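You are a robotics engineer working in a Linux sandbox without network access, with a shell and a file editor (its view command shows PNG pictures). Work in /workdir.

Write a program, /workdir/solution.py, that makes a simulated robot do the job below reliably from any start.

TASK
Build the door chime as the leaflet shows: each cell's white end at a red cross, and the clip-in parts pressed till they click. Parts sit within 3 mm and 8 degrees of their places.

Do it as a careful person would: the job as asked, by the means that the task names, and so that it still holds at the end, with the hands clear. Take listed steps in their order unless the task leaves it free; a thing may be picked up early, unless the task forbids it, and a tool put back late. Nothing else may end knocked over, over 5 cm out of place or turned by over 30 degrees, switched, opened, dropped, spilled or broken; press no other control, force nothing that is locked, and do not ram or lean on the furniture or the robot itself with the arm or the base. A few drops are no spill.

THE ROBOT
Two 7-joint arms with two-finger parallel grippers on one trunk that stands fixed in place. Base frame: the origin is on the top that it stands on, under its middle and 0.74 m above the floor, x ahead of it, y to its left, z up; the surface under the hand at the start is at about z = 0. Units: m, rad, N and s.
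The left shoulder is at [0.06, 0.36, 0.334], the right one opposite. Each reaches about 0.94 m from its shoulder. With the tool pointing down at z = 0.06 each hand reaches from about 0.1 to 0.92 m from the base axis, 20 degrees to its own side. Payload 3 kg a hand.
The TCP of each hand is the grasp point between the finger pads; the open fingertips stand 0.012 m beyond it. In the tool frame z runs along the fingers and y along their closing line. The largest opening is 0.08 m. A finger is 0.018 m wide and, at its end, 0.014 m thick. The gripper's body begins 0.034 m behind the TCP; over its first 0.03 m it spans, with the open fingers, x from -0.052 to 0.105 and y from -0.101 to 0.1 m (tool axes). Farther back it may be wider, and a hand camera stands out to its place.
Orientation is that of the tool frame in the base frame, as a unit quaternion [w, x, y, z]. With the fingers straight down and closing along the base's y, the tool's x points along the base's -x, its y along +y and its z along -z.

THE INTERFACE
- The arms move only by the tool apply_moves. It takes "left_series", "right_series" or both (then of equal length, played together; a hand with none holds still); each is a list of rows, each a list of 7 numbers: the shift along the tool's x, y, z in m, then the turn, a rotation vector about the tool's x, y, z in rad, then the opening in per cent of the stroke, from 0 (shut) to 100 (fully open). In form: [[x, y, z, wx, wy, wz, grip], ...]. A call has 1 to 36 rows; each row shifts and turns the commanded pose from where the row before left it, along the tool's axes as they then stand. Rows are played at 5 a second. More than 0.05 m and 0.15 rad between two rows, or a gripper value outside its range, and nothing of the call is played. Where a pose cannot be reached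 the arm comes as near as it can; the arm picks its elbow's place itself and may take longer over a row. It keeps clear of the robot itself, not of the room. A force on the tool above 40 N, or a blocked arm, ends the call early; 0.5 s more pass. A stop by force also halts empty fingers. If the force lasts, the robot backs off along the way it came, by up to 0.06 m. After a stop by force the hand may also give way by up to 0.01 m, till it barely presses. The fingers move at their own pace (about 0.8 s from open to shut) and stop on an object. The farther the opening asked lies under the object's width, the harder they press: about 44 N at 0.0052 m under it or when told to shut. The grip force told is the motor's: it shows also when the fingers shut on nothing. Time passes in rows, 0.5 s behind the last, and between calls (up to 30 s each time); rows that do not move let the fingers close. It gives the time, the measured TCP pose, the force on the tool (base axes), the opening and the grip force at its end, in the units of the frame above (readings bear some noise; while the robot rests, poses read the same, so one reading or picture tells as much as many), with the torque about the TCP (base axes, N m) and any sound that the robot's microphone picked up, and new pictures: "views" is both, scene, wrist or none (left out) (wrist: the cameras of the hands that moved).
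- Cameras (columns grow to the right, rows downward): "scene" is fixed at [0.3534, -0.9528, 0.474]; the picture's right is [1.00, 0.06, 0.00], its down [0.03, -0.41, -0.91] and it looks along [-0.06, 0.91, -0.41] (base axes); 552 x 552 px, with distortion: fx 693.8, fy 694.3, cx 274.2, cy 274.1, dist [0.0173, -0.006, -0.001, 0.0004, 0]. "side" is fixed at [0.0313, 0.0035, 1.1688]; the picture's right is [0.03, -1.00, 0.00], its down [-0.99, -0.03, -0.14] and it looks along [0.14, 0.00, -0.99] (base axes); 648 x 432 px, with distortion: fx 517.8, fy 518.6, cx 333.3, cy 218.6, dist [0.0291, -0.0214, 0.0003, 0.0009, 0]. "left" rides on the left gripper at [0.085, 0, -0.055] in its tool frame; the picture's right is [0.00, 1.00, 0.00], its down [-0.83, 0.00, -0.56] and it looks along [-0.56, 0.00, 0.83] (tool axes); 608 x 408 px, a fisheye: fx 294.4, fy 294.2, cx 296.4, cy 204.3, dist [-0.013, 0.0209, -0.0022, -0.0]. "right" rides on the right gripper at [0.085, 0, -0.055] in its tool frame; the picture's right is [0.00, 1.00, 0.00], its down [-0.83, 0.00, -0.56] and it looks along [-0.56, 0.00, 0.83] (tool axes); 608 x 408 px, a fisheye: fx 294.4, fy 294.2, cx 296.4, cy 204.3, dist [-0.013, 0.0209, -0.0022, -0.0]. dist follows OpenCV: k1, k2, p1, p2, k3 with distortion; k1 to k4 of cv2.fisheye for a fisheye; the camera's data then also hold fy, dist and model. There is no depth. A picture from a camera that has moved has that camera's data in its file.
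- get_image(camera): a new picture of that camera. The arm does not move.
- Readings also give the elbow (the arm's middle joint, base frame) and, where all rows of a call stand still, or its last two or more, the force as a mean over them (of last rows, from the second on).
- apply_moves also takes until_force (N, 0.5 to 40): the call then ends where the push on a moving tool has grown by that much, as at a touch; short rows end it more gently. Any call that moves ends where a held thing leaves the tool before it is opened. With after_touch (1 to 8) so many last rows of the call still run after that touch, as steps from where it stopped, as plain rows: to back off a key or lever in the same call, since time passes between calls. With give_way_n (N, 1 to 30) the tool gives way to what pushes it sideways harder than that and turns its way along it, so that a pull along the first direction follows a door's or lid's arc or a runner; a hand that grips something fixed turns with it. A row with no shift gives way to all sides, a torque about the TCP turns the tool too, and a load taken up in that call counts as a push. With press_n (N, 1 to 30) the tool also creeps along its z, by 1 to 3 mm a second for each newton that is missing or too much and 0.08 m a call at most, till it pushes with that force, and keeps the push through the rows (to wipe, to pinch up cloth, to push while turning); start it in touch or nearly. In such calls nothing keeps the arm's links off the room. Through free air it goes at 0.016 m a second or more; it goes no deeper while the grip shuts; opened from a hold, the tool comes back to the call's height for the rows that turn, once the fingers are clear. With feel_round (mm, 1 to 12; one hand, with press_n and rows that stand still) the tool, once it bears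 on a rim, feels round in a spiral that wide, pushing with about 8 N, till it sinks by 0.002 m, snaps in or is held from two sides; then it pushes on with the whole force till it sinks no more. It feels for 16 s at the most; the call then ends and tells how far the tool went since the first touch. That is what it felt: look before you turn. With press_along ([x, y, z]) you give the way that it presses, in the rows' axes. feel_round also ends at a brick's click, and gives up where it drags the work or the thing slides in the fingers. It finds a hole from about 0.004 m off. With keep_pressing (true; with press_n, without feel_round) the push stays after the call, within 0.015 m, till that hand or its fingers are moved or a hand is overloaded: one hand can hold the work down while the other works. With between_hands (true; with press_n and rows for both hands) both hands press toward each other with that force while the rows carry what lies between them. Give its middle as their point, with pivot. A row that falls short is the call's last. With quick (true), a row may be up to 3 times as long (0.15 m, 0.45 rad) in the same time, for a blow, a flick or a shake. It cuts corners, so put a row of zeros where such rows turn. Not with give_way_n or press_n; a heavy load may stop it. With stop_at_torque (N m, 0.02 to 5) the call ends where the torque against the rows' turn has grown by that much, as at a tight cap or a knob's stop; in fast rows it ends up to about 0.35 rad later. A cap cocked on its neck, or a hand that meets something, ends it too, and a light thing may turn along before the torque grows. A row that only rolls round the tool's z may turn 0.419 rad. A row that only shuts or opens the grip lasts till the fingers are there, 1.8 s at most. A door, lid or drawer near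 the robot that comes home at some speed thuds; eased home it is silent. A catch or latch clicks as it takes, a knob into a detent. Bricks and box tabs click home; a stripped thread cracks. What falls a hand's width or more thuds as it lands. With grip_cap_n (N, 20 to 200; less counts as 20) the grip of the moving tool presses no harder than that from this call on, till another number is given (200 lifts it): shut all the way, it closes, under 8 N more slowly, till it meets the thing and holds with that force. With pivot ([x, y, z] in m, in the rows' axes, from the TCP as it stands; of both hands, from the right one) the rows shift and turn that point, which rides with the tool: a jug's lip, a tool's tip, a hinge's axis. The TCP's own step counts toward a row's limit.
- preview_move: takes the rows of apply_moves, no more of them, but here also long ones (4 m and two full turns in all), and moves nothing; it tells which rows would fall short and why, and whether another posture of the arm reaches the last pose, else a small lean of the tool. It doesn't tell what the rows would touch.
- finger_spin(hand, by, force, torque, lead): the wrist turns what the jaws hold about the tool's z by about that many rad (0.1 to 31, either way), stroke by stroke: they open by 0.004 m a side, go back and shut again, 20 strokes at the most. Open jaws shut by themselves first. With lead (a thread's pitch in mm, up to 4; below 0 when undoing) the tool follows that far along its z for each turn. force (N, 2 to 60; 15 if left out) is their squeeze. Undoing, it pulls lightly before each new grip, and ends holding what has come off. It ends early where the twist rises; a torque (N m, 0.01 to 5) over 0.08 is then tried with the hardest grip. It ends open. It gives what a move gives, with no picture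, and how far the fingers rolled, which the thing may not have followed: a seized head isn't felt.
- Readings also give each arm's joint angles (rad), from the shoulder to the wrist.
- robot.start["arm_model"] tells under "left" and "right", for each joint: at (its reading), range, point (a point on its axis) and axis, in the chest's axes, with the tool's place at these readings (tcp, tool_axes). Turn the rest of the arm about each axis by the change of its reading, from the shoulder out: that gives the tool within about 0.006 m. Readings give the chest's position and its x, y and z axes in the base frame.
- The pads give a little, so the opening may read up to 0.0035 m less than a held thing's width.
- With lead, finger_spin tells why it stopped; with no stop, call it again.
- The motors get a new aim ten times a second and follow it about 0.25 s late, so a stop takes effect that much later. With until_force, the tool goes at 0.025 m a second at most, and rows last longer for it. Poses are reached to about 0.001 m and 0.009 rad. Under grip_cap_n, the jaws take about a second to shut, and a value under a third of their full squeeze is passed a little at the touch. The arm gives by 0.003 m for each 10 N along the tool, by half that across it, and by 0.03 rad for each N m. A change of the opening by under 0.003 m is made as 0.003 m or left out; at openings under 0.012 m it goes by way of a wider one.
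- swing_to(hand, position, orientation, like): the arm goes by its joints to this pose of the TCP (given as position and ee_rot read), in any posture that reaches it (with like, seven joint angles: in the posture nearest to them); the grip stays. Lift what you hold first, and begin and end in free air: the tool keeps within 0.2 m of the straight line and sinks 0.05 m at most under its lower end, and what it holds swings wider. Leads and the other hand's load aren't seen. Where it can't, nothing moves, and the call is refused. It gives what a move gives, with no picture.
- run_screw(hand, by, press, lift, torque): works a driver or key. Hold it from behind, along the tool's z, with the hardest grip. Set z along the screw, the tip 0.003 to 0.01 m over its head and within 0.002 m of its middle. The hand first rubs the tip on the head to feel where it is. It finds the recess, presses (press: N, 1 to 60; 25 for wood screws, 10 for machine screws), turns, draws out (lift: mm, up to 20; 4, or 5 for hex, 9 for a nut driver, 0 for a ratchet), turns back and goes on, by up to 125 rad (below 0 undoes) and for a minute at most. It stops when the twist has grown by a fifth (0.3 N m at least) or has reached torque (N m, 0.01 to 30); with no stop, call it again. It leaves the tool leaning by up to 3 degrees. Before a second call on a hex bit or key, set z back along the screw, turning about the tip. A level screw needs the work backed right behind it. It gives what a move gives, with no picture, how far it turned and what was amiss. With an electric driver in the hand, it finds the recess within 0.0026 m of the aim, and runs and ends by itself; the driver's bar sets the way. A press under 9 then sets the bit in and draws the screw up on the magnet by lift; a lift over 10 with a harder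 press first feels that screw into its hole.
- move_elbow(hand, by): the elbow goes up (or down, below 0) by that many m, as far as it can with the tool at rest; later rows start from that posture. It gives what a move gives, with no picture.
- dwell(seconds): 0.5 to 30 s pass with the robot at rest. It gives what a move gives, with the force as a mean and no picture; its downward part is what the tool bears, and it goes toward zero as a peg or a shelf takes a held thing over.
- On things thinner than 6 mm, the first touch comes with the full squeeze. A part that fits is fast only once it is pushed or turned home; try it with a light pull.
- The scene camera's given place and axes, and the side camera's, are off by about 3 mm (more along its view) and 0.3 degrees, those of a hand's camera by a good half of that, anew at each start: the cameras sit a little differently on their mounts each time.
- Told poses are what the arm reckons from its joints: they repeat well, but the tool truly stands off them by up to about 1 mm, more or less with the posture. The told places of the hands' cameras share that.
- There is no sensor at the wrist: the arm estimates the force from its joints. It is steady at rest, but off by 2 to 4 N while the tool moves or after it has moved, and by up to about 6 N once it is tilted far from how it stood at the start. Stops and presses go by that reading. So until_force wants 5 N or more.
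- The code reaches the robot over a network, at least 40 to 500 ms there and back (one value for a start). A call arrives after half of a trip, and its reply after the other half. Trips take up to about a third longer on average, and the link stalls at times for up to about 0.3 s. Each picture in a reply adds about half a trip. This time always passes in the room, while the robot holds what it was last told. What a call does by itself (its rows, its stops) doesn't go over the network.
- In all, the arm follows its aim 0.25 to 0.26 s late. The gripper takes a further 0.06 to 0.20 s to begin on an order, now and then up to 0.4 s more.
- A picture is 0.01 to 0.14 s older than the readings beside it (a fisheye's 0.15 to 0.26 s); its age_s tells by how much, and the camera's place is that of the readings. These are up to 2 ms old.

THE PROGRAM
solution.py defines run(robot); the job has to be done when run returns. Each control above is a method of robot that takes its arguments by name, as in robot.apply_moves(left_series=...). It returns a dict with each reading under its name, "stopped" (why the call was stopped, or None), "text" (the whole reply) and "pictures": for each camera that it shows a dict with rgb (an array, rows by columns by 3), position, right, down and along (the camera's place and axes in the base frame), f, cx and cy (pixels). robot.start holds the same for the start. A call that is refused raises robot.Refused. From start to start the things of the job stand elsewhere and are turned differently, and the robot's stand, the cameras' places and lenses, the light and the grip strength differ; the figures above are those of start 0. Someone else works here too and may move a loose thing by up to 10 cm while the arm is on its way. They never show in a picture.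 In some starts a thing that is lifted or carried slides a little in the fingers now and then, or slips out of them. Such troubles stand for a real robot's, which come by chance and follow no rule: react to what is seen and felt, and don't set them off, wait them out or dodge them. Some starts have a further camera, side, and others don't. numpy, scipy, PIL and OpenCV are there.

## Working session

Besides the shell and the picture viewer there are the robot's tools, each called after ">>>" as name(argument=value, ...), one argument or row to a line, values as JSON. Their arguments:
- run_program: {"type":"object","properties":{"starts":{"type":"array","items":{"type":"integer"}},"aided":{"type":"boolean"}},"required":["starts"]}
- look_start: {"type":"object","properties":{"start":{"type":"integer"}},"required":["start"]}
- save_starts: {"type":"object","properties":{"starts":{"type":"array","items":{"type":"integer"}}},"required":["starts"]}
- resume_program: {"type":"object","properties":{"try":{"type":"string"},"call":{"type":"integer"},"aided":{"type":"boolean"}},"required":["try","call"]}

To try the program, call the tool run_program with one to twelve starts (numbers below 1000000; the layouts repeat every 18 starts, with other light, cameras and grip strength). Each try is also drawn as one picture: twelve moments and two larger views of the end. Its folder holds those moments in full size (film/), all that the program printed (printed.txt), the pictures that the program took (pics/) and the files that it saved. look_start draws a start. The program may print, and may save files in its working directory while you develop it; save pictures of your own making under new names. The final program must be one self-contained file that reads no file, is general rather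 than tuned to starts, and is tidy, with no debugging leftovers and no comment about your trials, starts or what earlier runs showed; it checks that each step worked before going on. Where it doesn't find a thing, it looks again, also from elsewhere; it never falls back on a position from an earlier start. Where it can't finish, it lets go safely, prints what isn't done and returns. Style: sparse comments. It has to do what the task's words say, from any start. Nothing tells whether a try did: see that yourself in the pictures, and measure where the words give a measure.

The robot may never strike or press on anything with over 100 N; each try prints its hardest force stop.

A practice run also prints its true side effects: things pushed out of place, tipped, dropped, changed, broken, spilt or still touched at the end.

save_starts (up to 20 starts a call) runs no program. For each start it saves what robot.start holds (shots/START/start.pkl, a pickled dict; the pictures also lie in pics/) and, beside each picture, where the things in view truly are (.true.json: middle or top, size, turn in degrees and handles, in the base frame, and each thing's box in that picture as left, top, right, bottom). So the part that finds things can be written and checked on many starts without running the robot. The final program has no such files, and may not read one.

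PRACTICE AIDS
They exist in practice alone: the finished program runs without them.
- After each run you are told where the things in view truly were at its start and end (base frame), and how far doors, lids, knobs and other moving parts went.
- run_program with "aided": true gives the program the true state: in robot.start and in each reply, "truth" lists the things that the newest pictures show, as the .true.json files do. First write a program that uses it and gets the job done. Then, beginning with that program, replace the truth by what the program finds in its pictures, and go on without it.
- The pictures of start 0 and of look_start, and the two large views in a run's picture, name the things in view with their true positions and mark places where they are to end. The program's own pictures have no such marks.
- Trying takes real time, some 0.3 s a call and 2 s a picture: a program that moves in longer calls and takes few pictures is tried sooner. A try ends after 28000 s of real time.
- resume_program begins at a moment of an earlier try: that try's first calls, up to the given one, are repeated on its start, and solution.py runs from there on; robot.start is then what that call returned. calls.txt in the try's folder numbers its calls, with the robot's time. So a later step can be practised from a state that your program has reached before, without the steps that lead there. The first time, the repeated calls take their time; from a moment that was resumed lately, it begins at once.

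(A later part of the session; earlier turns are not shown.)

```bash
cd /workdir; sed -n 200,560p src/j_work.py
```

```text
            self.clutter = [boxes for boxes in self.clutter if boxes.distances(part.centre[None]).min() > 0]
        else:
            self.loose = [other for other in self.loose if other is not part]
            self.last_seen[part.kind] = place
            self.refuted.append(place)
            raise Trouble(f"the {part.kind.name} is not where it was")


# ---------------------------------------------------------------- the work

IN_FINGERS = (2 * MM, 0.5 * MM, FIXED, FIXED, FIXED, 0.004)
PUSHES = (15, 26, 37, 40)
NEARLY_HOME, ON_RIM = 2.5 * MM, 4.5 * MM
RETRIES = np.array([(0, 0, 0), (0, 0, 0), (0, -0.7, 0), (0, 0.7, 0), (0, -1.3, 0), (0, 1.3, 0), (-1.4, 0, 0), (1.4, 0, 0)]) * MM


class Builder(Scout):
    """Picks, puts and presses."""

    def pick(self, arm, part, grip, exactly=False):
        arm.opening, planned = grip.opening, part.pose
        self.last_aim = (arm, planned @ grip.pose)
        view = self.go(arm, planned @ grip.pose, part.headroom(planned @ grip.pose))
        part.checked = False
        if not self.locate(view, part) or np.dot(gap(planned, part.pose), (1, 0.04)) > 8 * MM:
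            raise Trouble(f"the {part.kind.name} is not where it was")
        goal = part.pose @ grip.pose
        to_table = goal[2, 3] < FINGERTIP + MM
        arm.lower(shifted(goal, 4 * MM * EZ * to_table))
        if to_table and gap(arm.pose, goal)[0] < 6.5 * MM:
            arm.glide(line(arm.pose, goal, 0.5 * MM))
        note('at part', step_between(goal, arm.pose))
        if gap(arm.pose, goal)[0] > (4 if to_table else 2.5) * MM:
            raise Trouble(f"the fingers met something on their way to the {part.kind.name}")
        arm.opening, look = 0.0, exactly and part.kind not in BARS
        reply = arm.play([arm.pose], look)
        note('width', arm.width - grip.width)
        widest = grip.width + 2 * MM if self.on_plate(part.centre) else grip.span + 1.5 * MM
        if reply["stopped"] or not grip.least < arm.width < widest:
            arm.rise(part.headroom(arm.pose), grip.opening)
            raise Trouble(f"the fingers did not get the {part.kind.name}")
        self.loose.remove(part)
        arm.held, part.jammed = part, False
        hold = inverse(part.pose) @ arm.pose
        part.in_hand = part.shown = inverse(squared(part.kind, hold, grip.across) if arm.width < grip.width + 2 * MM else hold)
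        if look:
            self.check_hold(part, arm.view(reply), 2 * MM)
        if arm.play(line(arm.pose, shifted(arm.pose, RISE * EZ), 0.03, ease=True))["stopped"]:
            if self.still_holds(arm):
                arm.lower(goal)
                self.let_go(arm, grip.opening)
            raise Trouble(f"the {part.kind.name} did not come along")

    def check_hold(self, part, view, play):
        """Makes sure that the held part shows between the pads where it showed last."""
        pose, quality = fit([view], part.kind.shape, view.tool @ part.in_hand, self.scene(part), IN_FINGERS, (8, 4, 2), view.tool[:3, :3])
        last, part.shown = part.shown, inverse(view.tool) @ pose
        note('hold', step_between(last, part.shown), quality)
        if quality < 0.45 - 0.1 * part.setbacks or gap(last, part.shown)[0] > play + 0.5 * MM * part.setbacks:
            raise Trouble(f"the {part.kind.name} has slid in the fingers")

    def let_go(self, arm, opening, look=False):
        part, arm.held = arm.held, None
        part.pose = arm.pose @ part.in_hand
        self.loose.append(part)
        return arm.rise(part.headroom(arm.pose), opening, look)

    def carry(self, arm, pose):
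        """Brings the held part over a pose, and gives the view there."""
        self.last_aim = (arm, pose @ inverse(arm.held.in_hand))
        return self.go(arm, self.last_aim[1], RISE)

    def put(self, arm, pose, opening):
        part = arm.held
        self.carry(arm, pose)
        goal = pose @ inverse(part.in_hand)
        arm.lower(goal)
        note('put', step_between(goal, arm.pose))
        as_planned = arm.pose[2, 3] - goal[2, 3] < 3 * MM
        if arm.pose[2, 3] - goal[2, 3] > 12 * MM or (part.on_edge and not as_planned):
            raise Trouble(f"the {part.kind.name} met something on its way down")
        self.let_go(arm, opening)
        part.pose, part.sigma, part.checked = levelled(part.kind, part.pose, pose), ON_TABLE, as_planned and not part.fallen

    def hand_over(self, giver, move):
        """The move's arm takes a bar by its faces out of the hand that holds it by its edges."""
        taker, part, kind, side = move.arm, giver.held, giver.held.kind, np.sign(giver.chain.base[1, 3])
        self.park(taker)
        giver.swing_clear(self.room(giver), [giver.offering])
        hold = frame((0.035, 0, kind.centre[2] - kind.seat_height))
        tool = giver.pose @ frame(apply(part.in_hand, kind.centre), np.c_[-EX, side * EZ, side * EY]) @ hold
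        taker.opening = 0.03
        taker.travel(self.room(taker), tool @ frame(-0.08 * EZ))
        taker.play(line(taker.pose, tool, 0.005), until_force=10)
        note('taker', step_between(tool, taker.pose))
        if gap(taker.pose, tool)[0] < 2.5 * MM:
            taker.opening = 0.0
            taker.play([taker.pose])
        note('taker', taker.width, giver.width)
        if not 0.5 * MM < taker.width < 5 * MM:
            taker.leave(0.03)
            raise Trouble(f"the {kind.name} did not pass from hand to hand")
        giver.held, taker.held = None, part
        part.in_hand, part.sigma = inverse(frame(kind.centre, move.grip.pose[:3, :3]) @ hold), ASKEW
        giver.leave(0.05)

    def push(self, arm, kind, home, forces, limit):
        """Pushes down ever harder till the part clicks, is down, or proves to stand higher than the limit.

        home: the tool's pose once all is in. Tells how far above that the tool is."""
        arm.clicked = False
        for force in forces:
            depth = force / 2500
            arm.lower(shifted(home, -depth * EZ), force, depth + 7 * MM if force < PUSHES[-1] else 0.0)
            height = arm.pose[2, 3] - home[2, 3]
            note('push', force, step_between(home, arm.pose), arm.clicked)
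            if arm.clicked or not (-3 if kind.clips else 1.2) * MM < height < limit:
                break
        return 0.0 if arm.clicked else height

    def insert(self, arm, move):
        """Takes the held part down into its seat; tells how far above home it is then."""
        part, kind = arm.held, arm.held.kind
        view = self.carry(arm, shifted(move.pose, kind.let_go * EZ))
        for offset in RETRIES:
            if kind not in BARS:
                self.check_hold(part, view, MM)
            self.follow_plate(view)
            home = self.plate @ move.seat @ inverse(part.in_hand) @ frame(offset)
            if kind.let_go:
                arm.lower(shifted(home, kind.let_go * EZ), 7, 6 * MM)
                note('bar down', step_between(home, arm.pose))
                height = arm.pose[2, 3] - home[2, 3]
            else:
                height = self.push(arm, kind, home, PUSHES[:1 if move.seat[2, 2] < 0.999 else 3], NEARLY_HOME)
            if height < max(ON_RIM, kind.let_go + 3 * MM):
                return height
            view = arm.rise(0.02, look=True)
        raise Trouble(f"the {kind.name} does not go into its place")

    def reach_in(self, tools):
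        """Brings shut fingers over one of the tool poses, which are in the plate's frame; gives the arm, and that pose in the room."""
        hand = hand_boxes(0.0)
        for arm in self.arms_for(self.plate[:3, 3]):
            room = self.room(arm, planning=True)
            for tool in sorted(tools, key=lambda tool: gap(arm.pose, self.plate @ tool)[1]):
                near = shifted(self.plate @ tool, 3 * MM * EZ)
                if room.tool_gaps(near[None], hand)[0] > 0.5 * MM and entries(room, near, 0.03, hand):
                    arm.opening = 0.0
                    self.follow_plate(self.go(arm, near, 0.03))
                    return arm, self.plate @ tool
        raise Trouble("no hand gets at the part in the plate")

    def press(self, kind, spot):
        """Presses on a part's top with shut fingers; tells how far above home it is then."""
        arm, tool = self.reach_in([spot @ frame((kind.top + FINGERTIP) * EZ, yawed(yaw, DOWN)) for yaw in YAWS[::3]])
        height = self.push(arm, kind, tool, PUSHES[:3 + kind.clips], ON_RIM + MM * kind.clips)
        arm.rise(0.03)
        return height

    def nudge(self, kind, seat, side):
        """Pushes one end of a bar, which lies on its stop, back to where it belongs."""
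        beyond = (side * (kind.body[0] + 0.024), 0, kind.top - 5 * MM + FINGERTIP)
        arm, tool = self.reach_in([seat @ frame(beyond, yawed(yaw, DOWN)) for yaw in (0, np.pi)])
        arm.lower(tool)
        start = arm.pose
        arm.play(line(start, shifted(tool, -0.0147 * side * (self.plate @ seat)[:3, 0]), 0.002), until_force=7)
        note('nudge', side, step_between(tool, start), step_between(tool, arm.pose))
        arm.glide(line(arm.pose, start))
        arm.rise(0.03)

    def press_home(self, kind, seat):
        """Presses a part, or a bar at both mounts; tells how far from home it is at worst."""
        if kind not in BARS:
            return self.press(kind, seat)
        for _ in range(3):
            heights = {side: self.press(kind, seat @ frame(side * 0.047 * EX)) for side in (1, -1)}
            if max(heights.values()) < NEARLY_HOME:
                break
            self.nudge(kind, seat, max(heights, key=heights.get))
        return max(heights.values(), key=abs)

    def settle(self, part, place, home=False):
        """Counts a part that stands in its seat as fitted, once it is pressed home."""
        seat = min((place @ twin for twin in part.kind.twins), key=lambda seat: gap(self.plate @ seat, part.pose)[1])
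        self.loose.remove(part)
        self.seated.append((part.kind, seat))
        height = 0.0
        try:
            height = 0.0 if home else self.press_home(part.kind, seat)
            if abs(height) > NEARLY_HOME:
                raise Trouble(f"the {part.kind.name} is not home")
        except Trouble:
            self.seated.pop()
            self.loose.append(part)
            part.pose, part.sigma = self.plate @ seat, ASKEW
            part.checked = part.kind in BARS and height > -NEARLY_HOME and part.setbacks < 3
            part.jammed = height > NEARLY_HOME and not part.checked
            raise

    def in_seat(self, part, place):
        pose, play = self.plate @ place, (15 if part.kind in BARS else 3) * MM
        offset = (part.centre - apply(pose, part.kind.centre)) * [1, 1, 0.5]
        return np.linalg.norm(offset) < play and turn_between(part.kind, pose, part.pose) < 8 * DEG

    def set_down(self, arm):
        """Puts what the hand holds on the table; if that can't be done well, as gently as it can."""
        part, opening = arm.held, min(arm.width + 0.012, 0.08)
        now = arm.pose @ part.in_hand
        places = Planner(self, part).puts(arm, arm.pose, inverse(part.in_hand), opening, up_axis(now))
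        back = [part.pose @ frame(aside * MM * EY) for aside in ((0, 1.5, -1.5, 3, -3) if part.on_edge else (0,))]
        for pose in itertools.chain(back * (part.sigma is ON_TABLE), itertools.islice(places, 0, 30, 12)):
            with contextlib.suppress(Trouble):
                return self.put(arm, pose, opening)
            if not self.still_holds(arm):
                return None
            arm.back_off(self.room(arm), EZ, RISE)
        spot = self.spots(self.room(arm), now[:3, 3])[0]
        with contextlib.suppress(Trouble):
            low = arm.boxes()[1].carried(arm.pose[None]).lowest().min()
            self.go(arm, shifted(arm.pose, (spot - now[:3, 3]) * [1, 1, 0] + (3 * MM - low) * EZ), RISE)
        arm.lower(shifted(arm.pose, -arm.boxes()[1].carried(arm.pose[None]).lowest().min() * EZ))
        return self.let_go(arm, opening)

    def still_holds(self, arm):
        if arm.held and arm.width < (0.1 if arm.held.kind in BARS else 5) * MM:
            self.last_seen[arm.held.kind], arm.held = arm.pose[:3, 3] * [1, 1, 0], None
        return arm.held is not None

    def free_hands(self):
        """After a trouble: gets each hand off whatever it touches, and empties it."""
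        for arm in self.arms:
            if not arm.parked() or arm.held:
                arm.play([arm.pose])
                self.still_holds(arm)
                if arm.pose[2, 3] < 0.09:
                    arm.rise(RISE)
                if self.still_holds(arm):
                    part = arm.held
                    self.set_down(arm)
                    part.checked = False

    def make_room(self, part, place):
        """Takes another part that lies close to that place out of the way."""
        for other in sorted(self.loose, key=lambda other: other.distance(place)):
            if other is not part and other.kind not in BARS and other.distance(place) < 0.1:
                self.inspect(other)
                planner = Planner(self, other)
                planner.spots = [spot for spot in planner.spots if np.linalg.norm(spot - place) > 0.16]
                move = planner.aside()
                if move:
                    self.pick(move.arm, other, move.grip)
                    return self.put(move.arm, move.pose, move.grip.opening)
        part.checked = False
        raise Trouble(f"no way to bring the {part.kind.name} to its place")

    def choose(self, kind, place):
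        """The handiest part of that kind, or one that may have been taken for another; failing that, it searches."""
        def candidates():
            return [part for part in self.loose if part.kind is kind or (part.kind.paint == kind.paint and not part.checked)]
        if not candidates() or (kind in self.missing() and kind in self.last_seen):
            try:
                self.search(kind, self.last_seen.setdefault(kind, self.plate[:3, 3]))
            finally:
                del self.last_seen[kind]
        return min(candidates(), key=lambda part: (
            part.kind is not kind, not self.in_seat(part, place), part.setbacks // 3, not part.checked,
            min(arm.strain(part.centre) + 0.3 * arm.parked() for arm in self.arms)))

    def plan(self, part, place, shunned):
        """The part's next move; where there is none, room is made for one."""
        for avoided, easy in [(shunned, True), (shunned, False), ((), False)][:2 + bool(shunned)]:
            planner = Planner(self, part, avoided, easy)
            move = planner.toward(place)
            if move:
                return move
        return self.make_room(part, part.centre if planner.last_moves else (self.plate @ place)[:3, 3])

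    def advance(self, kind, place, shunned):
        """Makes one move toward a step of the leaflet; tells whether the step is done."""
        part = self.choose(kind, place)
        part.setbacks += 1
        self.inspect(part)
        if part.kind is not kind:
            return False
        if self.in_seat(part, place) and not part.jammed:
            self.settle(part, place)
            return True
        beside = [other.kind for other in self.loose if other.distance(part.centre) < (0.04 if part.on_edge else 0.07)]
        if kind is LONG_BAR and SHORT_BAR in beside and part.setbacks % 2:
            self.install(*STEPS[-1])  # The leaflet leaves the order of the bars free.
            return False
        move = self.plan(part, place, shunned)
        if move is None:
            return False
        note('move', kind.name, move.arm.side, part.centre, up_axis(part.pose), '->', move.pose[:3, 3], up_axis(move.pose), move.seat is not None, move.then is not None)
        self.pick(move.arm, part, move.grip, exactly=move.seat is not None)
        if move.then:
            self.hand_over(move.arm, move.then)
            move = move.then
        if move.seat is None:
            self.put(move.arm, move.pose, move.grip.opening)
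        else:
            height = self.insert(move.arm, move)
            view = self.let_go(move.arm, move.grip.width + 4 * MM, look=kind is CELL)
            if view and not (self.locate(view, part) and self.in_seat(part, place)):
                raise Trouble("the cell does not lie as it should")
            self.settle(part, place, move.arm.clicked if kind.clips else abs(height) < 1.2 * MM)
        part.setbacks -= 1
        return move.seat is not None

    def install(self, kind, place):
        shunned, troubles, self.refuted = [], 0, []
        for _ in range(40):
            self.last_aim = None
            try:
                if self.advance(kind, place, shunned):
                    return
            except Trouble as trouble:
                print(f"{trouble}; trying again")
                troubles += 1
                if troubles > 14:
                    raise
                aim = self.last_aim
                shunned += [aim] if aim else []
                with contextlib.suppress(Trouble):
                    self.free_hands()
                    if aim and kind not in self.missing():
                        self.look_again(aim[1][:3, 3])
        raise Trouble(f"the {kind.name} does not get to its place")

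    def steps_left(self):
        return [(kind, place) for kind, place in STEPS if all(gap(place, seat)[0] > MM for _, seat in self.seated)]

    def withdraw(self):
        with contextlib.suppress(Trouble):
            self.free_hands()
        for arm in self.arms:
            with contextlib.suppress(Trouble):
                self.park(arm)


def run(robot):
    builder = Builder(robot)
    try:
        builder.survey()
        while builder.steps_left():
            builder.install(*builder.steps_left()[0])
        print("The door chime is built.")
    except Trouble as trouble:
        left = ", ".join(kind.name for kind, _ in builder.steps_left())
        print(f"Stopped, as {trouble}. Not fitted: {left}.")
    builder.withdraw()
```

```bash
cd /workdir; ./lb.sh 025_start106 470 812; cat src/i_plan.py
```

```text
 474.3 inspect strap <strap (0 0 1) 0.948 0.12 0.441 False> [v069]l
 474.3 move strap left (270.2 -254.1 6.0 mm) (0 0 1) -> (296.4 -113.2 34.0 mm) (0 0 1) True False 
 476.6 locate [-0.1 -0.2 0.0 mm | -0.0 0.0 0.2 deg] 1 [v070]l
 479.5 at part [-0.0 -0.5 -0.9 mm | 0.2 0.1 -0.0 deg] 
 480.7 width -0.0006 
 480.7 hold [-0.1 0.2 -0.0 mm | -0.0 -0.0 0.1 deg] 0.9 [v071]l
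 489.0 hold [-0.0 -0.0 0.0 mm | 0.0 -0.0 0.0 deg] 0.969 [v072]l
 489.0 plate [-0.2 0.2 0.2 mm | 0.0 0.0 0.2 deg] 0.725 
 494.1    stop r18 changed by as much as was asked[-0.1, 0.7, 0.8] z 47.4 w 17.4 
 494.1 push 15 [0.2 -0.2 -0.3 mm | -0.2 -0.2 0.2 deg] True 
 509.2 inspect long resonator <long resonator (0 1 0) 1 0.352 0.114 False> [v073]r
 509.2 move long resonator right (277.8 288.4 10.1 mm) (0 1 0) -> (273.0 200.0 10.1 mm) (0 1 0) False False 
 512.5 locate [5.0 1.9 0.0 mm | -0.0 0.0 0.1 deg] 0.032 [v074]r
 512.5 PRINT the long resonator is not where it was; trying again 
 533.7 inspect long resonator <long resonator (0 1 0) 0.806 0.407 0.113 False> [v076]l
 538.3 move long resonator right (290.8 354.1 10.1 mm) (0 1 0) -> (275.3 208.5 10.1 mm) (0 1 0) False False 
 543.5 locate [-0.1 -0.2 0.0 mm | 0.0 -0.0 -0.3 deg] 0.789 [v077]r
 547.1 at part [0.3 -0.6 -0.9 mm | 0.0 -0.0 0.0 deg] 
 548.8 width -0.0001 
 550.2    stop r3 the held thing left the tool[1.4, -1.8, 0.1] z 65.5 w 0.0 
 550.2 PRINT the long resonator did not come along; trying again 
 566.5 inspect long resonator <long resonator (0 1 0) 0.839 0.399 0.128 False> [v079]l
 571.0 move long resonator right (288.6 352.3 10.1 mm) (0 1 0) -> (435.3 -548.5 10.1 mm) (0 1 0) False False 
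 577.0 locate [-0.4 0.6 0.0 mm | 0.0 -0.0 -0.3 deg] 0.832 [v080]r
 580.1 at part [-0.1 -0.1 0.4 mm | 0.0 0.1 0.2 deg] 
 581.8 width -0.0007 
 590.8    stop r11 changed by as much as was asked[2.8, -0.1, 1.3] z 21.6 w 33.0 [v081]r
 590.8 put [-0.2 -0.3 3.8 mm | 0.0 -0.1 0.2 deg] 
 593.8 inspect long resonator <long resonator (0 1 0) 0.903 0.344 0.0957 False> [v082]r
 593.8 move long resonator right (449.4 -540.6 10.1 mm) (0 1 0) -> (433.0 -540.0 42.0 mm) (-1 -0 -0) False False 
 599.3 locate [1.0 -0.6 0.0 mm | -0.0 -0.0 0.1 deg] 0.949 [v083]r
 602.4 at part [0.1 0.3 -0.5 mm | 0.3 0.3 -0.1 deg] 
 603.9 width -0.0001 
 607.4    stop r9 the held thing left the tool[0.8, -1.4, 0.5] z 73.9 w 0.0 
 607.4 PRINT the right arm stopped: stopped in row 9 (right hand): the held thing left the tool 
 613.0 inspect long resonator <long resonator (0 1 0) 0.964 0.319 0.115 False> [v085]r
 613.0 move long resonator right (449.2 -544.1 10.1 mm) (0 1 0) -> (435.3 -531.5 42.0 mm) (-1 -0 -0) False False 
 616.3 locate [1.4 -0.6 0.0 mm | 0.0 -0.0 0.1 deg] 0.919 [v086]r
 619.4 at part [-0.4 -0.5 -0.7 mm | 0.3 0.1 0.0 deg] 
 621.1 width -0.0001 
 631.5    stop r11 changed by as much as was asked[1.2, -3.4, 1.2] z 58.3 w 33.9 [v087]r
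 631.5 put [0.6 -0.1 1.3 mm | -0.1 0.1 0.2 deg] 
 633.3 move long resonator right (450.6 -540.1 42.0 mm) (-1 -0 -0) -> (450.0 -540.0 0.0 mm) (0 0 1) False False 
 636.3 locate [-0.8 0.9 0.0 mm | -0.0 -0.0 -1.8 deg] 0.815 [v088]r
 639.8 at part [0.9 0.1 0.1 mm | -0.2 0.1 0.1 deg] 
 640.8 width -0.0001 
 651.3    stop r9 changed by as much as was asked[3.0, 2.2, 1.4] z 40.9 w 18.5 [v089]r
 651.3 put [0.3 0.6 16.7 mm | 0.1 0.0 -0.0 deg] 
 651.3 PRINT the long resonator met something on its way down; trying again 
 661.7    stop r4 changed by as much as was asked[1.3, -2.3, 0.5] z 95.3 w 18.5 [v090]r
 661.7 put [0.4 0.7 43.1 mm | 0.0 -0.1 0.0 deg] 
 679.5    stop r10 changed by as much as was asked[4.5, 0.8, 1.9] z 40.6 w 18.5 [v091]r
 679.5 put [0.6 0.4 16.4 mm | -0.2 -0.2 -0.1 deg] 
 726.6    stop r10 changed by as much as was asked[1.3, -0.4, 0.7] z 40.3 w 18.5 [v092]r
 726.6 put [-0.3 0.2 16.1 mm | -0.1 0.2 0.1 deg] 
 731.5    stop r10 changed by as much as was asked[2.7, -0.2, 0.0] z 39.4 w 18.5 [v093]r
 744.3 inspect long resonator <short resonator (0 0 1) 0.868 0.0737 0.0201 False> [v095]r
 749.2 inspect short resonator <short resonator (0 0 1) 0.861 0.107 0.0616 False> [v096]r
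 754.4 inspect short resonator <short resonator (0 1 0) 0.911 0.232 0.113 False> [v097]r
 765.0 inspect short resonator <long resonator (0 0 1) 1 0.103 0.147 False> [v098]r
 765.0     . toward  cpu 22.1 True 
 765.0 PRINT no way to bring the long resonator to its place; trying again 
 796.9 inspect long resonator <long resonator (0 0 1) 1 0.101 0.195 False> [v099]r
 796.9 PRINT no way to bring the long resonator to its place; trying again 
 802.9 inspect long resonator <long resonator (0 0 1) 1 0.1 0.214 False> [v100]r
 802.9 PRINT no way to bring the long resonator to its place; trying again 
 808.9 inspect long resonator <long resonator (0 0 1) 1 0.105 0.224 False> [v101]r
 808.9 PRINT no way to bring the long resonator to its place; trying again 


# ---------------------------------------------------------------- planning a part's way to its place

RISE = 0.05
YAWS = np.arange(0, 360, 30) * DEG


class Move:
    """One pick and one put: the arm, its grip, and the part's pose afterwards (seat: that pose on the plate).

    then: the move of the other arm, if that takes the part over instead."""

    def __init__(self, arm, grip, pose, seat=None, then=None):
        self.arm, self.grip, self.pose, self.seat, self.then = arm, grip, pose, seat, then


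class Planner:
    """Finds moves for a part. shunned: (arm, tool pose) pairs that are not to be used; easy: in easy postures only."""

    def __init__(self, bench, part, shunned=(), easy=False):
        self.bench, self.part, self.kind, self.shunned, self.easy = bench, part, part.kind, shunned, easy
        self.rooms = {arm: bench.room(arm, part, planning=True) for arm in bench.arms}
        self.reached, self.planned, self.last_moves = {}, {}, []
        self.spots = bench.spots(self.rooms[bench.arms[0]], part.centre)

    def reaches(self, arm, tool, opening, margin=1.5 * MM, easy=True):
        room, hand = self.rooms[arm], hand_boxes(opening)
        key = (arm.side, tool.round(4).tobytes(), opening)
        if hand.carried(tool[None]).gaps(room.detail).min() < margin:
            return False
        if any(arm is other and np.dot(gap(tool, pose), (1, 0.05)) < 0.01 for other, pose in self.shunned):
            return False
        if key not in self.reached:
            self.reached[key] = (len(self.reached) < (400 if self.easy else 1500) and len(entries(room, tool, RISE, hand, easy=easy and self.easy)) > 0
                                 and (way_out(tool)[2] == 1 or self.bench.allows(arm, tool)))
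        return self.reached[key]

    def grasps(self, arm, pose, grip):
        """Whether the arm gets at the part in that pose, with nothing else between the fingers."""
        tool = pose @ grip.pose
        fingers = hand_boxes(grip.span + MM) + hand_boxes(grip.least)[4::4]
        return fingers.carried(tool[None]).gaps(self.rooms[arm].detail).min() > 0 and self.reaches(arm, tool, grip.opening)

    def seatings(self, place):
        """The ways to hold the part in its seat; where the hand has no room for that, it goes in a little tipped."""
        plate = self.bench.plate
        for tips in ((0,), (6, -6, 9, -9)):
            moves = [Move(arm, grip, plate @ seat, seat) for tip in tips for grip in seat_grips(self.kind)
                     for arm in self.bench.arms_for(plate[:3, 3])
                     for seat in [place @ twin @ frame(axes=rot(tip * DEG * EX)) for twin in self.kind.twins]
                     if self.reaches(arm, shifted(plate @ seat @ grip.pose, self.kind.let_go * EZ), grip.width + 4 * MM, 0.5 * MM, False)]
            if moves:
                break
        return moves

    def first_move(self, pose, spare):
        """spare: how many moves may come before the seating."""
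        key = (pose.round(4).tobytes(), spare)
        if key not in self.planned:
            upright = pose[2, 2] > (0.9 if self.kind in BARS else 0.95)
            last = (move for move in self.last_moves if upright and self.grasps(move.arm, pose, move.grip))
            ups = sorted((up for up in AXES if turns_needed(self.kind, tuple(up)) < spare),
                         key=lambda up: (turns_needed(self.kind, tuple(up)), self.kind.body @ np.abs(up)))
            staged = (move for up in ups for move in self.stagings(pose, up) if self.first_move(move.pose, spare - 1))
            self.planned[key] = next(itertools.chain(last, staged), None)
        return self.planned[key]

    def stagings(self, pose, new_up):
        """Moves to a free spot on the table that leave the part with that axis up."""
        picks = ((arm, grip) for grip in table_grips(self.kind, up_axis(pose), new_up) for arm in self.bench.arms_for(pose[:3, 3])
                 if self.grasps(arm, pose, grip))
        for arm, grip in itertools.islice(picks, 3):
            for target in self.puts(arm, pose @ grip.pose, grip.shut, grip.opening, new_up):
                yield Move(arm, grip, target)

    def puts(self, arm, tool, hold, opening, up):
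        """Poses on the table at which the arm can put the part down; hold: the tool's pose in the part's frame."""
        for spot in sorted(self.spots, key=lambda spot: arm.strain(spot) > 0.25):
            for target in sorted([self.kind.resting(up, yaw, spot) for yaw in YAWS], key=lambda target: gap(tool, target @ hold)[1]):
                clear = bulk_box(self.kind.shape, target).gaps(self.rooms[arm].detail).min() > 8 * MM
                if clear and self.reaches(arm, target @ hold, opening, 8 * MM):
                    yield target

    def passings(self, pose):
        """Moves in which one arm lifts a flat bar near an end, for the other arm to take it by its faces and seat it."""
        grips = list(edge_grips(self.kind, pose, (0.062, 0.073, self.kind.body[0] - 0.009))) if abs(pose[2, 2]) < 0.25 else []
        return (Move(giver, grip, move.pose, then=move) for move in self.last_moves for giver in [self.bench.other(move.arm)]
                for grip in grips if self.grasps(giver, pose, grip))

    def layings(self):
        """Moves that take a bar from above, however it leans, and lay it down where it can be passed from hand to hand."""
        kind, pose = self.kind, self.part.pose
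        flat, dip = flattened(kind, pose), kind.body[2] * abs(pose[2, 2]) + 5 * MM
        asides = sorted(np.arange(0.005 - kind.body[0], kind.body[0], 0.01), key=abs)
        for grip in edge_grips(kind, flat, asides, (dip, 3.5 * MM)):
            grip.least = 0.5 * MM if abs(pose[2, 2]) > 0.25 else grip.least
            for arm in self.bench.arms_for(flat[:3, 3]):
                if self.grasps(arm, flat, grip):
                    depth = -apply(grip.pose, FINGERTIP * EZ)[1]
                    for target in self.puts(arm, flat @ grip.pose, shifted(grip.pose, depth * EY), grip.opening, EY):
                        if any(self.passings(target)):
                            self.part.pose = flat
                            yield Move(arm, grip, shifted(target, depth * EZ))

    def toward(self, place):
        """The first of the fewest moves that stand the part up and bring it to that place on the plate, or None."""
        self.last_moves = self.seatings(place)
        least = turns_needed(self.kind, tuple(up_axis(self.part.pose)))
        spares = range(least, min(least + 3, 5)) if self.last_moves and not self.part.fallen else ()
        moves = filter(None, (self.first_move(self.part.pose, spare) for spare in spares))
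        if self.kind in BARS and self.last_moves and not (self.part.on_edge and self.part.sigma is ON_TABLE):
            moves = itertools.chain(moves, self.passings(self.part.pose), self.layings())
        return next(moves, None)

    def aside(self):
        """A move that only takes the part out of the way, or None."""
        return next(self.stagings(self.part.pose, up_axis(self.part.pose)), None)
```

```bash
cd /workdir; cat pd.py; cat src/e_room.py src/g_grips.py; export OMP_NUM_THREADS=1; python show2.py 025s106:86,87,88,89,91,92,93,95,99
```

```text
"""planner test for dropped parts: python pd.py range"""
from pt import *
def case(seed):
    rng=np.random.default_rng(seed); b=bench(seed%18); n=rng.integers(12)
    for kind,place in STEPS[:n]:
        c=[p for p in b.loose if p.kind is kind]
        if c: b.loose.remove(c[0])
        b.seated.append((kind,place))
    kind,place=STEPS[n]; c=[p for p in b.loose if p.kind is kind]
    part=c[0] if c else Part(kind,kind.resting(EZ,0,np.array([.4,0,0]))); b.loose+=[] if c else [part]; part.checked=True
    others=sum([bulk_box(o.kind.shape,o.pose) for o in b.loose if o is not part]+b.holders,bulk_box(PLATE,b.plate)+TRUNK+leaflet_boxes(b.leaflet))
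    ends=[part.centre,b.plate[:3,3]]+b.spots(b.room(b.arms[0]),part.centre)[:2]
    while True:
        i,j=rng.choice(4,2,replace=False); at=ends[i]+(ends[j]-ends[i])*rng.random()+rng.normal(0,.07,3)
        up=kind.rests[rng.integers(len(kind.rests))]; q=kind.resting(up,rng.uniform(0,7),at)
        if bulk_box(kind.shape,q).gaps(others).min()>.002 and abs(at[1]-b.plate[1,3])<.68: break
    part.pose=q; t=time.process_time(); out=''; c0=part.centre
    for n in range(8):
        pl=Planner(b,part,easy=True); m=pl.toward(place)
        if not m: pl=Planner(b,part); m=pl.toward(place); out+='*'
        if not m:
            near=sorted([(round(o.distance(part.centre)*1e3),o.kind.name) for o in b.loose if o is not part])[:1]
            out+=' FAIL seatings %d trunk %.0f leaflet %.0f plate %.0f holder %.0f near %s'%(len(pl.last_moves),*[x.distances(part.centre[None]).min()*1e3 for x in(TRUNK,leaflet_boxes(b.leaflet),bulk_box(PLATE,b.plate),sum(b.holders[1:],b.holders[0]))],near); break
        part.pose=m.pose; out+='m'
        if m.seat is not None: break
    return '%d %s %s %s %s cpu %.0f'%(seed,kind.name,up.astype(int),(c0[:2]*1e3).round(),out,time.process_time()-t)
if __name__=='__main__':
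    for s in eval(sys.argv[1]): print(case(s),flush=True)


# ---------------------------------------------------------------- keeping clear of things

class Boxes:
    """Oriented boxes: their centres, their axes (as rows) and their half sizes."""

    def __init__(self, centres, axes, halves):
        self.centres, self.axes, self.halves = centres, axes, halves

    @staticmethod
    def around(bounds, pose=np.eye(4), margin=0.0):
        bounds = np.array(bounds, float).reshape(-1, 2, 3)
        return Boxes(apply(pose, bounds.mean(1)), np.tile(pose[:3, :3].T, (len(bounds), 1, 1)), np.ptp(bounds, axis=1) / 2 + margin)

    def __add__(self, other):
        return Boxes(np.r_[self.centres, other.centres], np.r_[self.axes, other.axes], np.r_[self.halves, other.halves])

    def __getitem__(self, which):
        return Boxes(self.centres[which], self.axes[which], self.halves[which])

    def carried(self, poses):
        """The boxes at each of the poses, one set after the other."""
        turns = poses[:, :3, :3].transpose(0, 2, 1)
        return Boxes((self.centres @ turns + poses[:, None, :3, 3]).reshape(-1, 3),
                     (self.axes @ turns[:, None]).reshape(-1, 3, 3), np.tile(self.halves, (len(poses), 1)))

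    def distances(self, points):
        local = points @ self.axes.reshape(-1, 3).T - np.einsum("mij,mj->mi", self.axes, self.centres).ravel()
        return np.linalg.norm(np.maximum(np.abs(local).reshape(len(points), -1, 3) - self.halves, 0), axis=-1)

    def lowest(self, up=EZ):
        return self.centres @ up - np.sum(np.abs(self.axes @ up) * self.halves, 1)

    def gaps(self, other):
        """For each box, a lower bound on its distance from the other boxes, up to 4 cm."""
        gaps = np.full(len(self.centres), 0.04)
        near = other.distances(self.centres) - np.linalg.norm(self.halves, axis=1)[:, None] < 0.04
        mine, theirs = np.nonzero(near)
        a, b = self[mine], other[theirs]
        axes = np.concatenate([a.axes, b.axes, unit(np.cross(a.axes[:, :, None], b.axes[:, None]) + 1e-6).reshape(-1, 9, 3)], 1)
        reach = sum(np.abs(axes @ boxes.axes.transpose(0, 2, 1)) @ boxes.halves[..., None] for boxes in (a, b))
        np.minimum.at(gaps, mine, (np.abs(axes @ (b.centres - a.centres)[..., None]) - reach).max(1)[:, 0])
        return gaps


@functools.lru_cache(64)
def hand_boxes(opening):
    half = opening / 2 / MM
    bounds = [((-30, -104, -105), (30, 104, -34)), ((-52, -18, -82), (0, 18, -44)),
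              ((0, -20, -88), (75, 20, -55)), ((70, -22, -85), (99, 22, -49))]
    for side in (1, -1):
        for width, inner, outer, back, tip in ((9, 0, 14.2, 4, 12.3), (9.5, 0, 17, -3, 4), (11, 0, 22, -13, -3), (12, 3, 29, -34, -13)):
            bounds.append(((-width, side * (half + inner), back), (width, side * (half + outer), tip)))
    return Boxes.around(np.array(bounds) * MM)


# The arm as spheres: link (from the shoulder out), place on that link, radius.
SPHERES = np.array([
    (0, 0, -80, 0, 62), (0, 0, -30, 0, 62), (0, 0, 0, -120, 62), (0, 0, 0, -170, 62),
    (1, 0, 0, 30, 62), (1, 0, 0, 80, 62), (1, 0, -120, 0, 62), (1, 0, -170, 0, 62),
    (2, 0, 0, -60, 55), (2, 0, 0, -100, 62), (2, 80, 60, 0, 57), (2, 80, 20, 0, 57),
    (3, 0, 0, 20, 57), (3, 0, 0, 60, 57), (3, -80, 95, 0, 62), (3, -80, 60, 0, 57),
    (4, 0, 0, -220, 62), (4, 0, 50, -180, 52), (4, 0, 80, -130, 38), (4, 0, 88, -70, 38), (4, 0, 35, 0, 58), (4, 0, 75, 0, 58),
    (5, 0, 0, 0, 60), (5, 85, 30, 0, 52), (5, 85, -10, 0, 52), (6, 0, 0, 75, 48), (6, 42, 42, 80, 28), (6, 42, -42, 80, 28)])
SPHERE_LINKS, RADII = SPHERES[:, 0], SPHERES[:, 4] * MM


def column(place, radius, height):
    spoke = Boxes.around([((-radius, -0.414 * radius, 0), (radius, 0.414 * radius, height))])
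    return spoke.carried(np.array([frame(place, yawed(yaw)) for yaw in np.radians([0, 45, 90, 135])]))


TRUNK = Boxes.around([((-0.15, -0.028, 0.084), (0.066, 0.028, 0.1)), ((-0.025, -0.025, 0), (0.025, 0.025, 1.2))]
                     + [((-0.1, y - 0.095, 0), (0.075, y + 0.095, 0.06)) for y in (0.36, -0.36)])
TRUNK = sum([column((0.06, y, 0), *size) for y in (0.36, -0.36) for size in ((0.078, 0.06), (0.066, 0.14))], TRUNK + column((0, 0, 0), 0.047, 0.07))


def spheres(links):
    links = links[:, SPHERE_LINKS]
    return np.einsum("nsij,sj->nsi", links[..., :3, :3], SPHERES[:, 1:4] * MM) + links[..., :3, 3]


def way_out(pose):
    """The way in which a tool gets into the open: up, or away from an arm's base where it is close to one."""
    away = min((pose[:3, 3] - (0.06, y, pose[2, 3]) for y in (0.36, -0.36)), key=np.linalg.norm)
    return unit(unit(away) + 0.4 * EZ) if np.linalg.norm(away) < 0.23 and pose[2, 3] < 0.25 else EZ


class Room:
    """What one arm has to keep clear of: small things in detail and in bulk, large things, and the other arm.

    A plan keeps more in hand than the move needs: slack at the joints' ends, and spare room round the links."""

    def __init__(self, chain, detail, bulk, large, other_links, planning):
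        self.chain, self.other = chain, spheres(other_links[None])[0]
        self.slack, self.spare = (0.07, 0.01) if planning else (0.035, 0.006)
        large = large + TRUNK + hand_boxes(0.08)[:4].carried(other_links[None, 7])
        large = Boxes(large.centres, large.axes, large.halves + 5 * MM)
        self.detail, self.bulk = detail + large, bulk + large

    def tool_gaps(self, tools, boxes):
        boxes = boxes.carried(tools)
        return np.minimum(boxes.gaps(self.detail), boxes.lowest()).reshape(len(tools), -1).min(1)

    def arm_gaps(self, angles, hand):
        """For each posture, the spare room between the links and things, and between the arm and the robot itself."""
        links = self.chain.links(angles)
        centres, count = spheres(links), len(angles)
        outer, inner = SPHERE_LINKS >= 2, SPHERE_LINKS <= 1
        moving = centres[:, outer]
        things = np.minimum(self.bulk.distances(moving.reshape(-1, 3)).min(1).reshape(count, -1), moving[..., 2]) - RADII[outer]
        other = np.linalg.norm(centres[:, 4:, None] - self.other, axis=-1) - RADII[4:, None] - RADII - 0.01
        own = np.linalg.norm(centres[:, -10:, None] - centres[:, None, inner], axis=-1) - RADII[-10:, None] - RADII[inner]
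        around = np.concatenate([centres[:, inner], np.broadcast_to(self.other, centres.shape)], 1)
        local = (around - links[:, None, 7, :3, 3]) @ links[:, 7, :3, :3]
        tool = hand.distances(local.reshape(-1, 3)).min(1).reshape(count, -1) - np.r_[RADII[inner], RADII]
        robot = np.min([gaps.reshape(count, -1).min(1) for gaps in (other, own, tool)], 0)
        return np.c_[things.min(1), robot] - self.spare


# ---------------------------------------------------------------- ways to hold a part

AXES = [sign * axis for axis in np.eye(3) for sign in (1, -1)]
PAD = np.stack(np.meshgrid(np.linspace(-8, 8, 7), 0, np.linspace(-4, 11.5, 11)), -1).reshape(-1, 3) * MM
SKEWS = sorted(itertools.product((0, 20, -20, -28, 35, -35, 44, 52), (0, 15, -15, 30, -30, 37, -37), (0, 9, -9, 18, -18)),
               key=lambda skew: np.abs(skew) @ (0.3, 1, 2.5))


def squared(kind, pose, across):
    """What becomes of the tool's pose in a part's frame when the pads shut and turn the part square to themselves."""
    squaring = Rotation.align_vectors([across], [pose[:3, 1]])[0].as_matrix()
    offset = squaring @ (pose[:3, 3] - kind.centre)
    return frame(kind.centre + offset - across * (offset @ across), squaring @ pose[:3, :3])


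def span(kind, across, axes):
    """The opening at which pads that stand askew to a part first meet it."""
    x, y, z = np.abs(across @ axes)
    return 2 * kind.body @ np.abs(across) / y + 0.018 * x + 0.008 * z


class Grip:
    """A pose of the tool in a part's frame, the part's axis between the pads, its width there, and how far to open for it."""

    def __init__(self, kind, pose, across, opening):
        self.pose, self.across, self.shut = pose, across, squared(kind, pose, across)
        self.width, self.span, self.opening = 2 * kind.body @ np.abs(across), span(kind, across, pose[:3, :3]), min(opening, 0.08)
        self.least = max(self.width - 4 * MM, 0.5 * MM)


def up_axis(pose):
    return max(AXES, key=lambda axis: pose[2, :3] @ axis)


def tool_axes(closing, back):
    return np.c_[np.cross(back, closing), closing, -back]


def best_hold(kind, across, axes, ups, play):
    """The grip with these tool axes that has the most pad on the part and keeps the hand off the table under each up axis."""
    half, slant, width = kind.body @ np.abs(across), across @ axes[:, 1], span(kind, across, axes)
    steps = np.stack(np.meshgrid(np.arange(-14, 15, 1.5), 0, np.arange(-30, 5)), -1).reshape(-1, 3) * MM @ axes.T
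    steps -= np.outer((steps + 0.008 * axes[:, 2]) @ across / slant, axes[:, 1])
    hand = hand_boxes(min(width + play, 0.08))
    for up in ups:
        steps = steps[(kind.centre + steps) @ up + hand.lowest(axes.T @ up).min() > (kind.shape.corners @ up).min() + 1.8 * MM]
    pads = steps[:, None] + PAD @ axes.T
    faces = np.array([pads + ((side * half - pads @ across) / slant)[..., None] * axes[:, 1] for side in (1, -1)])
    overlap = np.all(np.abs(faces) <= kind.body + 1e-6, (0, 3)).mean(1)
    own = Boxes.around(kind.shape.bounds)
    for index in np.argsort(4 * np.linalg.norm(steps, axis=1) - overlap):
        if overlap[index] < 0.2 or width > 0.074:
            break
        pose = frame(kind.centre + steps[index], axes)
        if hand_boxes(width + 6 * MM).carried(pose[None]).gaps(own).min() > 1.4 * MM:
            return Grip(kind, pose, across, width + play)
    return None


@functools.cache
def turning_grips(kind, up, new_up):
    """Grips that pick a part up with one axis up and put it down with another; the tool leans between the two."""
    up, new_up = np.array(up), np.array(new_up)
    grips = [best_hold(kind, across, tool_axes(across, np.cos(lean) * up + np.sin(lean) * new_up), (up, new_up), 0.012)
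             for lean in np.radians([35, 55, 45]) for across in AXES if abs(up @ new_up) + abs(across @ up) + abs(across @ new_up) < 0.5]
    grips = [grip for grip in grips if grip]
    return turning_grips(kind.foot, tuple(up), tuple(new_up)) if kind.foot and not grips else grips


@functools.cache
def shifting_grips(kind, up, skew):
    """Grips that only move a part; skew: the tool's lean, and how far it is turned and tipped against the part's sides."""
    up, (lean, turn, tip) = np.array(up), np.radians(skew)
    grips = [best_hold(kind, across, rot(turn * up) @ rot(tip * np.cross(across, up)) @ rot(lean * across) @ tool_axes(across, up), (up,), 0.009)
             for across in AXES if abs(across @ up) < 0.5]
    return [grip for grip in grips if grip]


def table_grips(kind, up, new_up):
    if up @ new_up < 0.5:
        return turning_grips(kind, tuple(up), tuple(new_up))
    return (grip for skew in SKEWS for grip in shifting_grips(kind, tuple(up), skew))


@functools.cache
def turns_needed(kind, up, limit=2):
    """How many quarter turns stand a part up; 9 if there is no way."""
    if up[2] > 0.5:
        return 0
    if limit == 0 or not any(rest @ twin[:3, :3] @ up > 0.5 for rest in kind.rests for twin in kind.twins):
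        return 9
    return min([1 + turns_needed(kind, tuple(axis), limit - 1) for axis in AXES if turning_grips(kind, up, tuple(axis))] + [9])


def edge_grips(kind, pose, asides, dips=(6 * MM,)):
    """Grips on the long edges of a bar that lies flat, aside from its middle; the fingertips dip past it, or down to the table."""
    for dip, opening, aside, across in itertools.product(dips, (0.04, 0.033), asides, (EZ, -EZ)):
        tips = frame(kind.centre, tool_axes(across, EY)) @ frame(aside * EX)
        depth = np.clip((pose @ tips)[2, 3] + MM, 2.5 * MM, dip)
        yield Grip(kind, tips @ frame((depth - FINGERTIP) * EZ), across, opening)


@functools.cache
def seat_grips(kind):
    """Grips from straight above for putting a part in. A bar is taken so that the camera sees its near end."""
    across, width = np.eye(3)[kind.seat_axis], 2 * kind.body[kind.seat_axis]
    asides = (0, 3 * MM, -3 * MM) if kind is MOUNT else (kind.body[0] - 0.075,) if kind in BARS else (0,)
    return [Grip(kind, frame(kind.seat_height * EZ, tool_axes(sign * across, EZ)) @ frame(aside * EX), sign * across, width + 0.012)
            for aside in asides for sign in (1, -1)]
```

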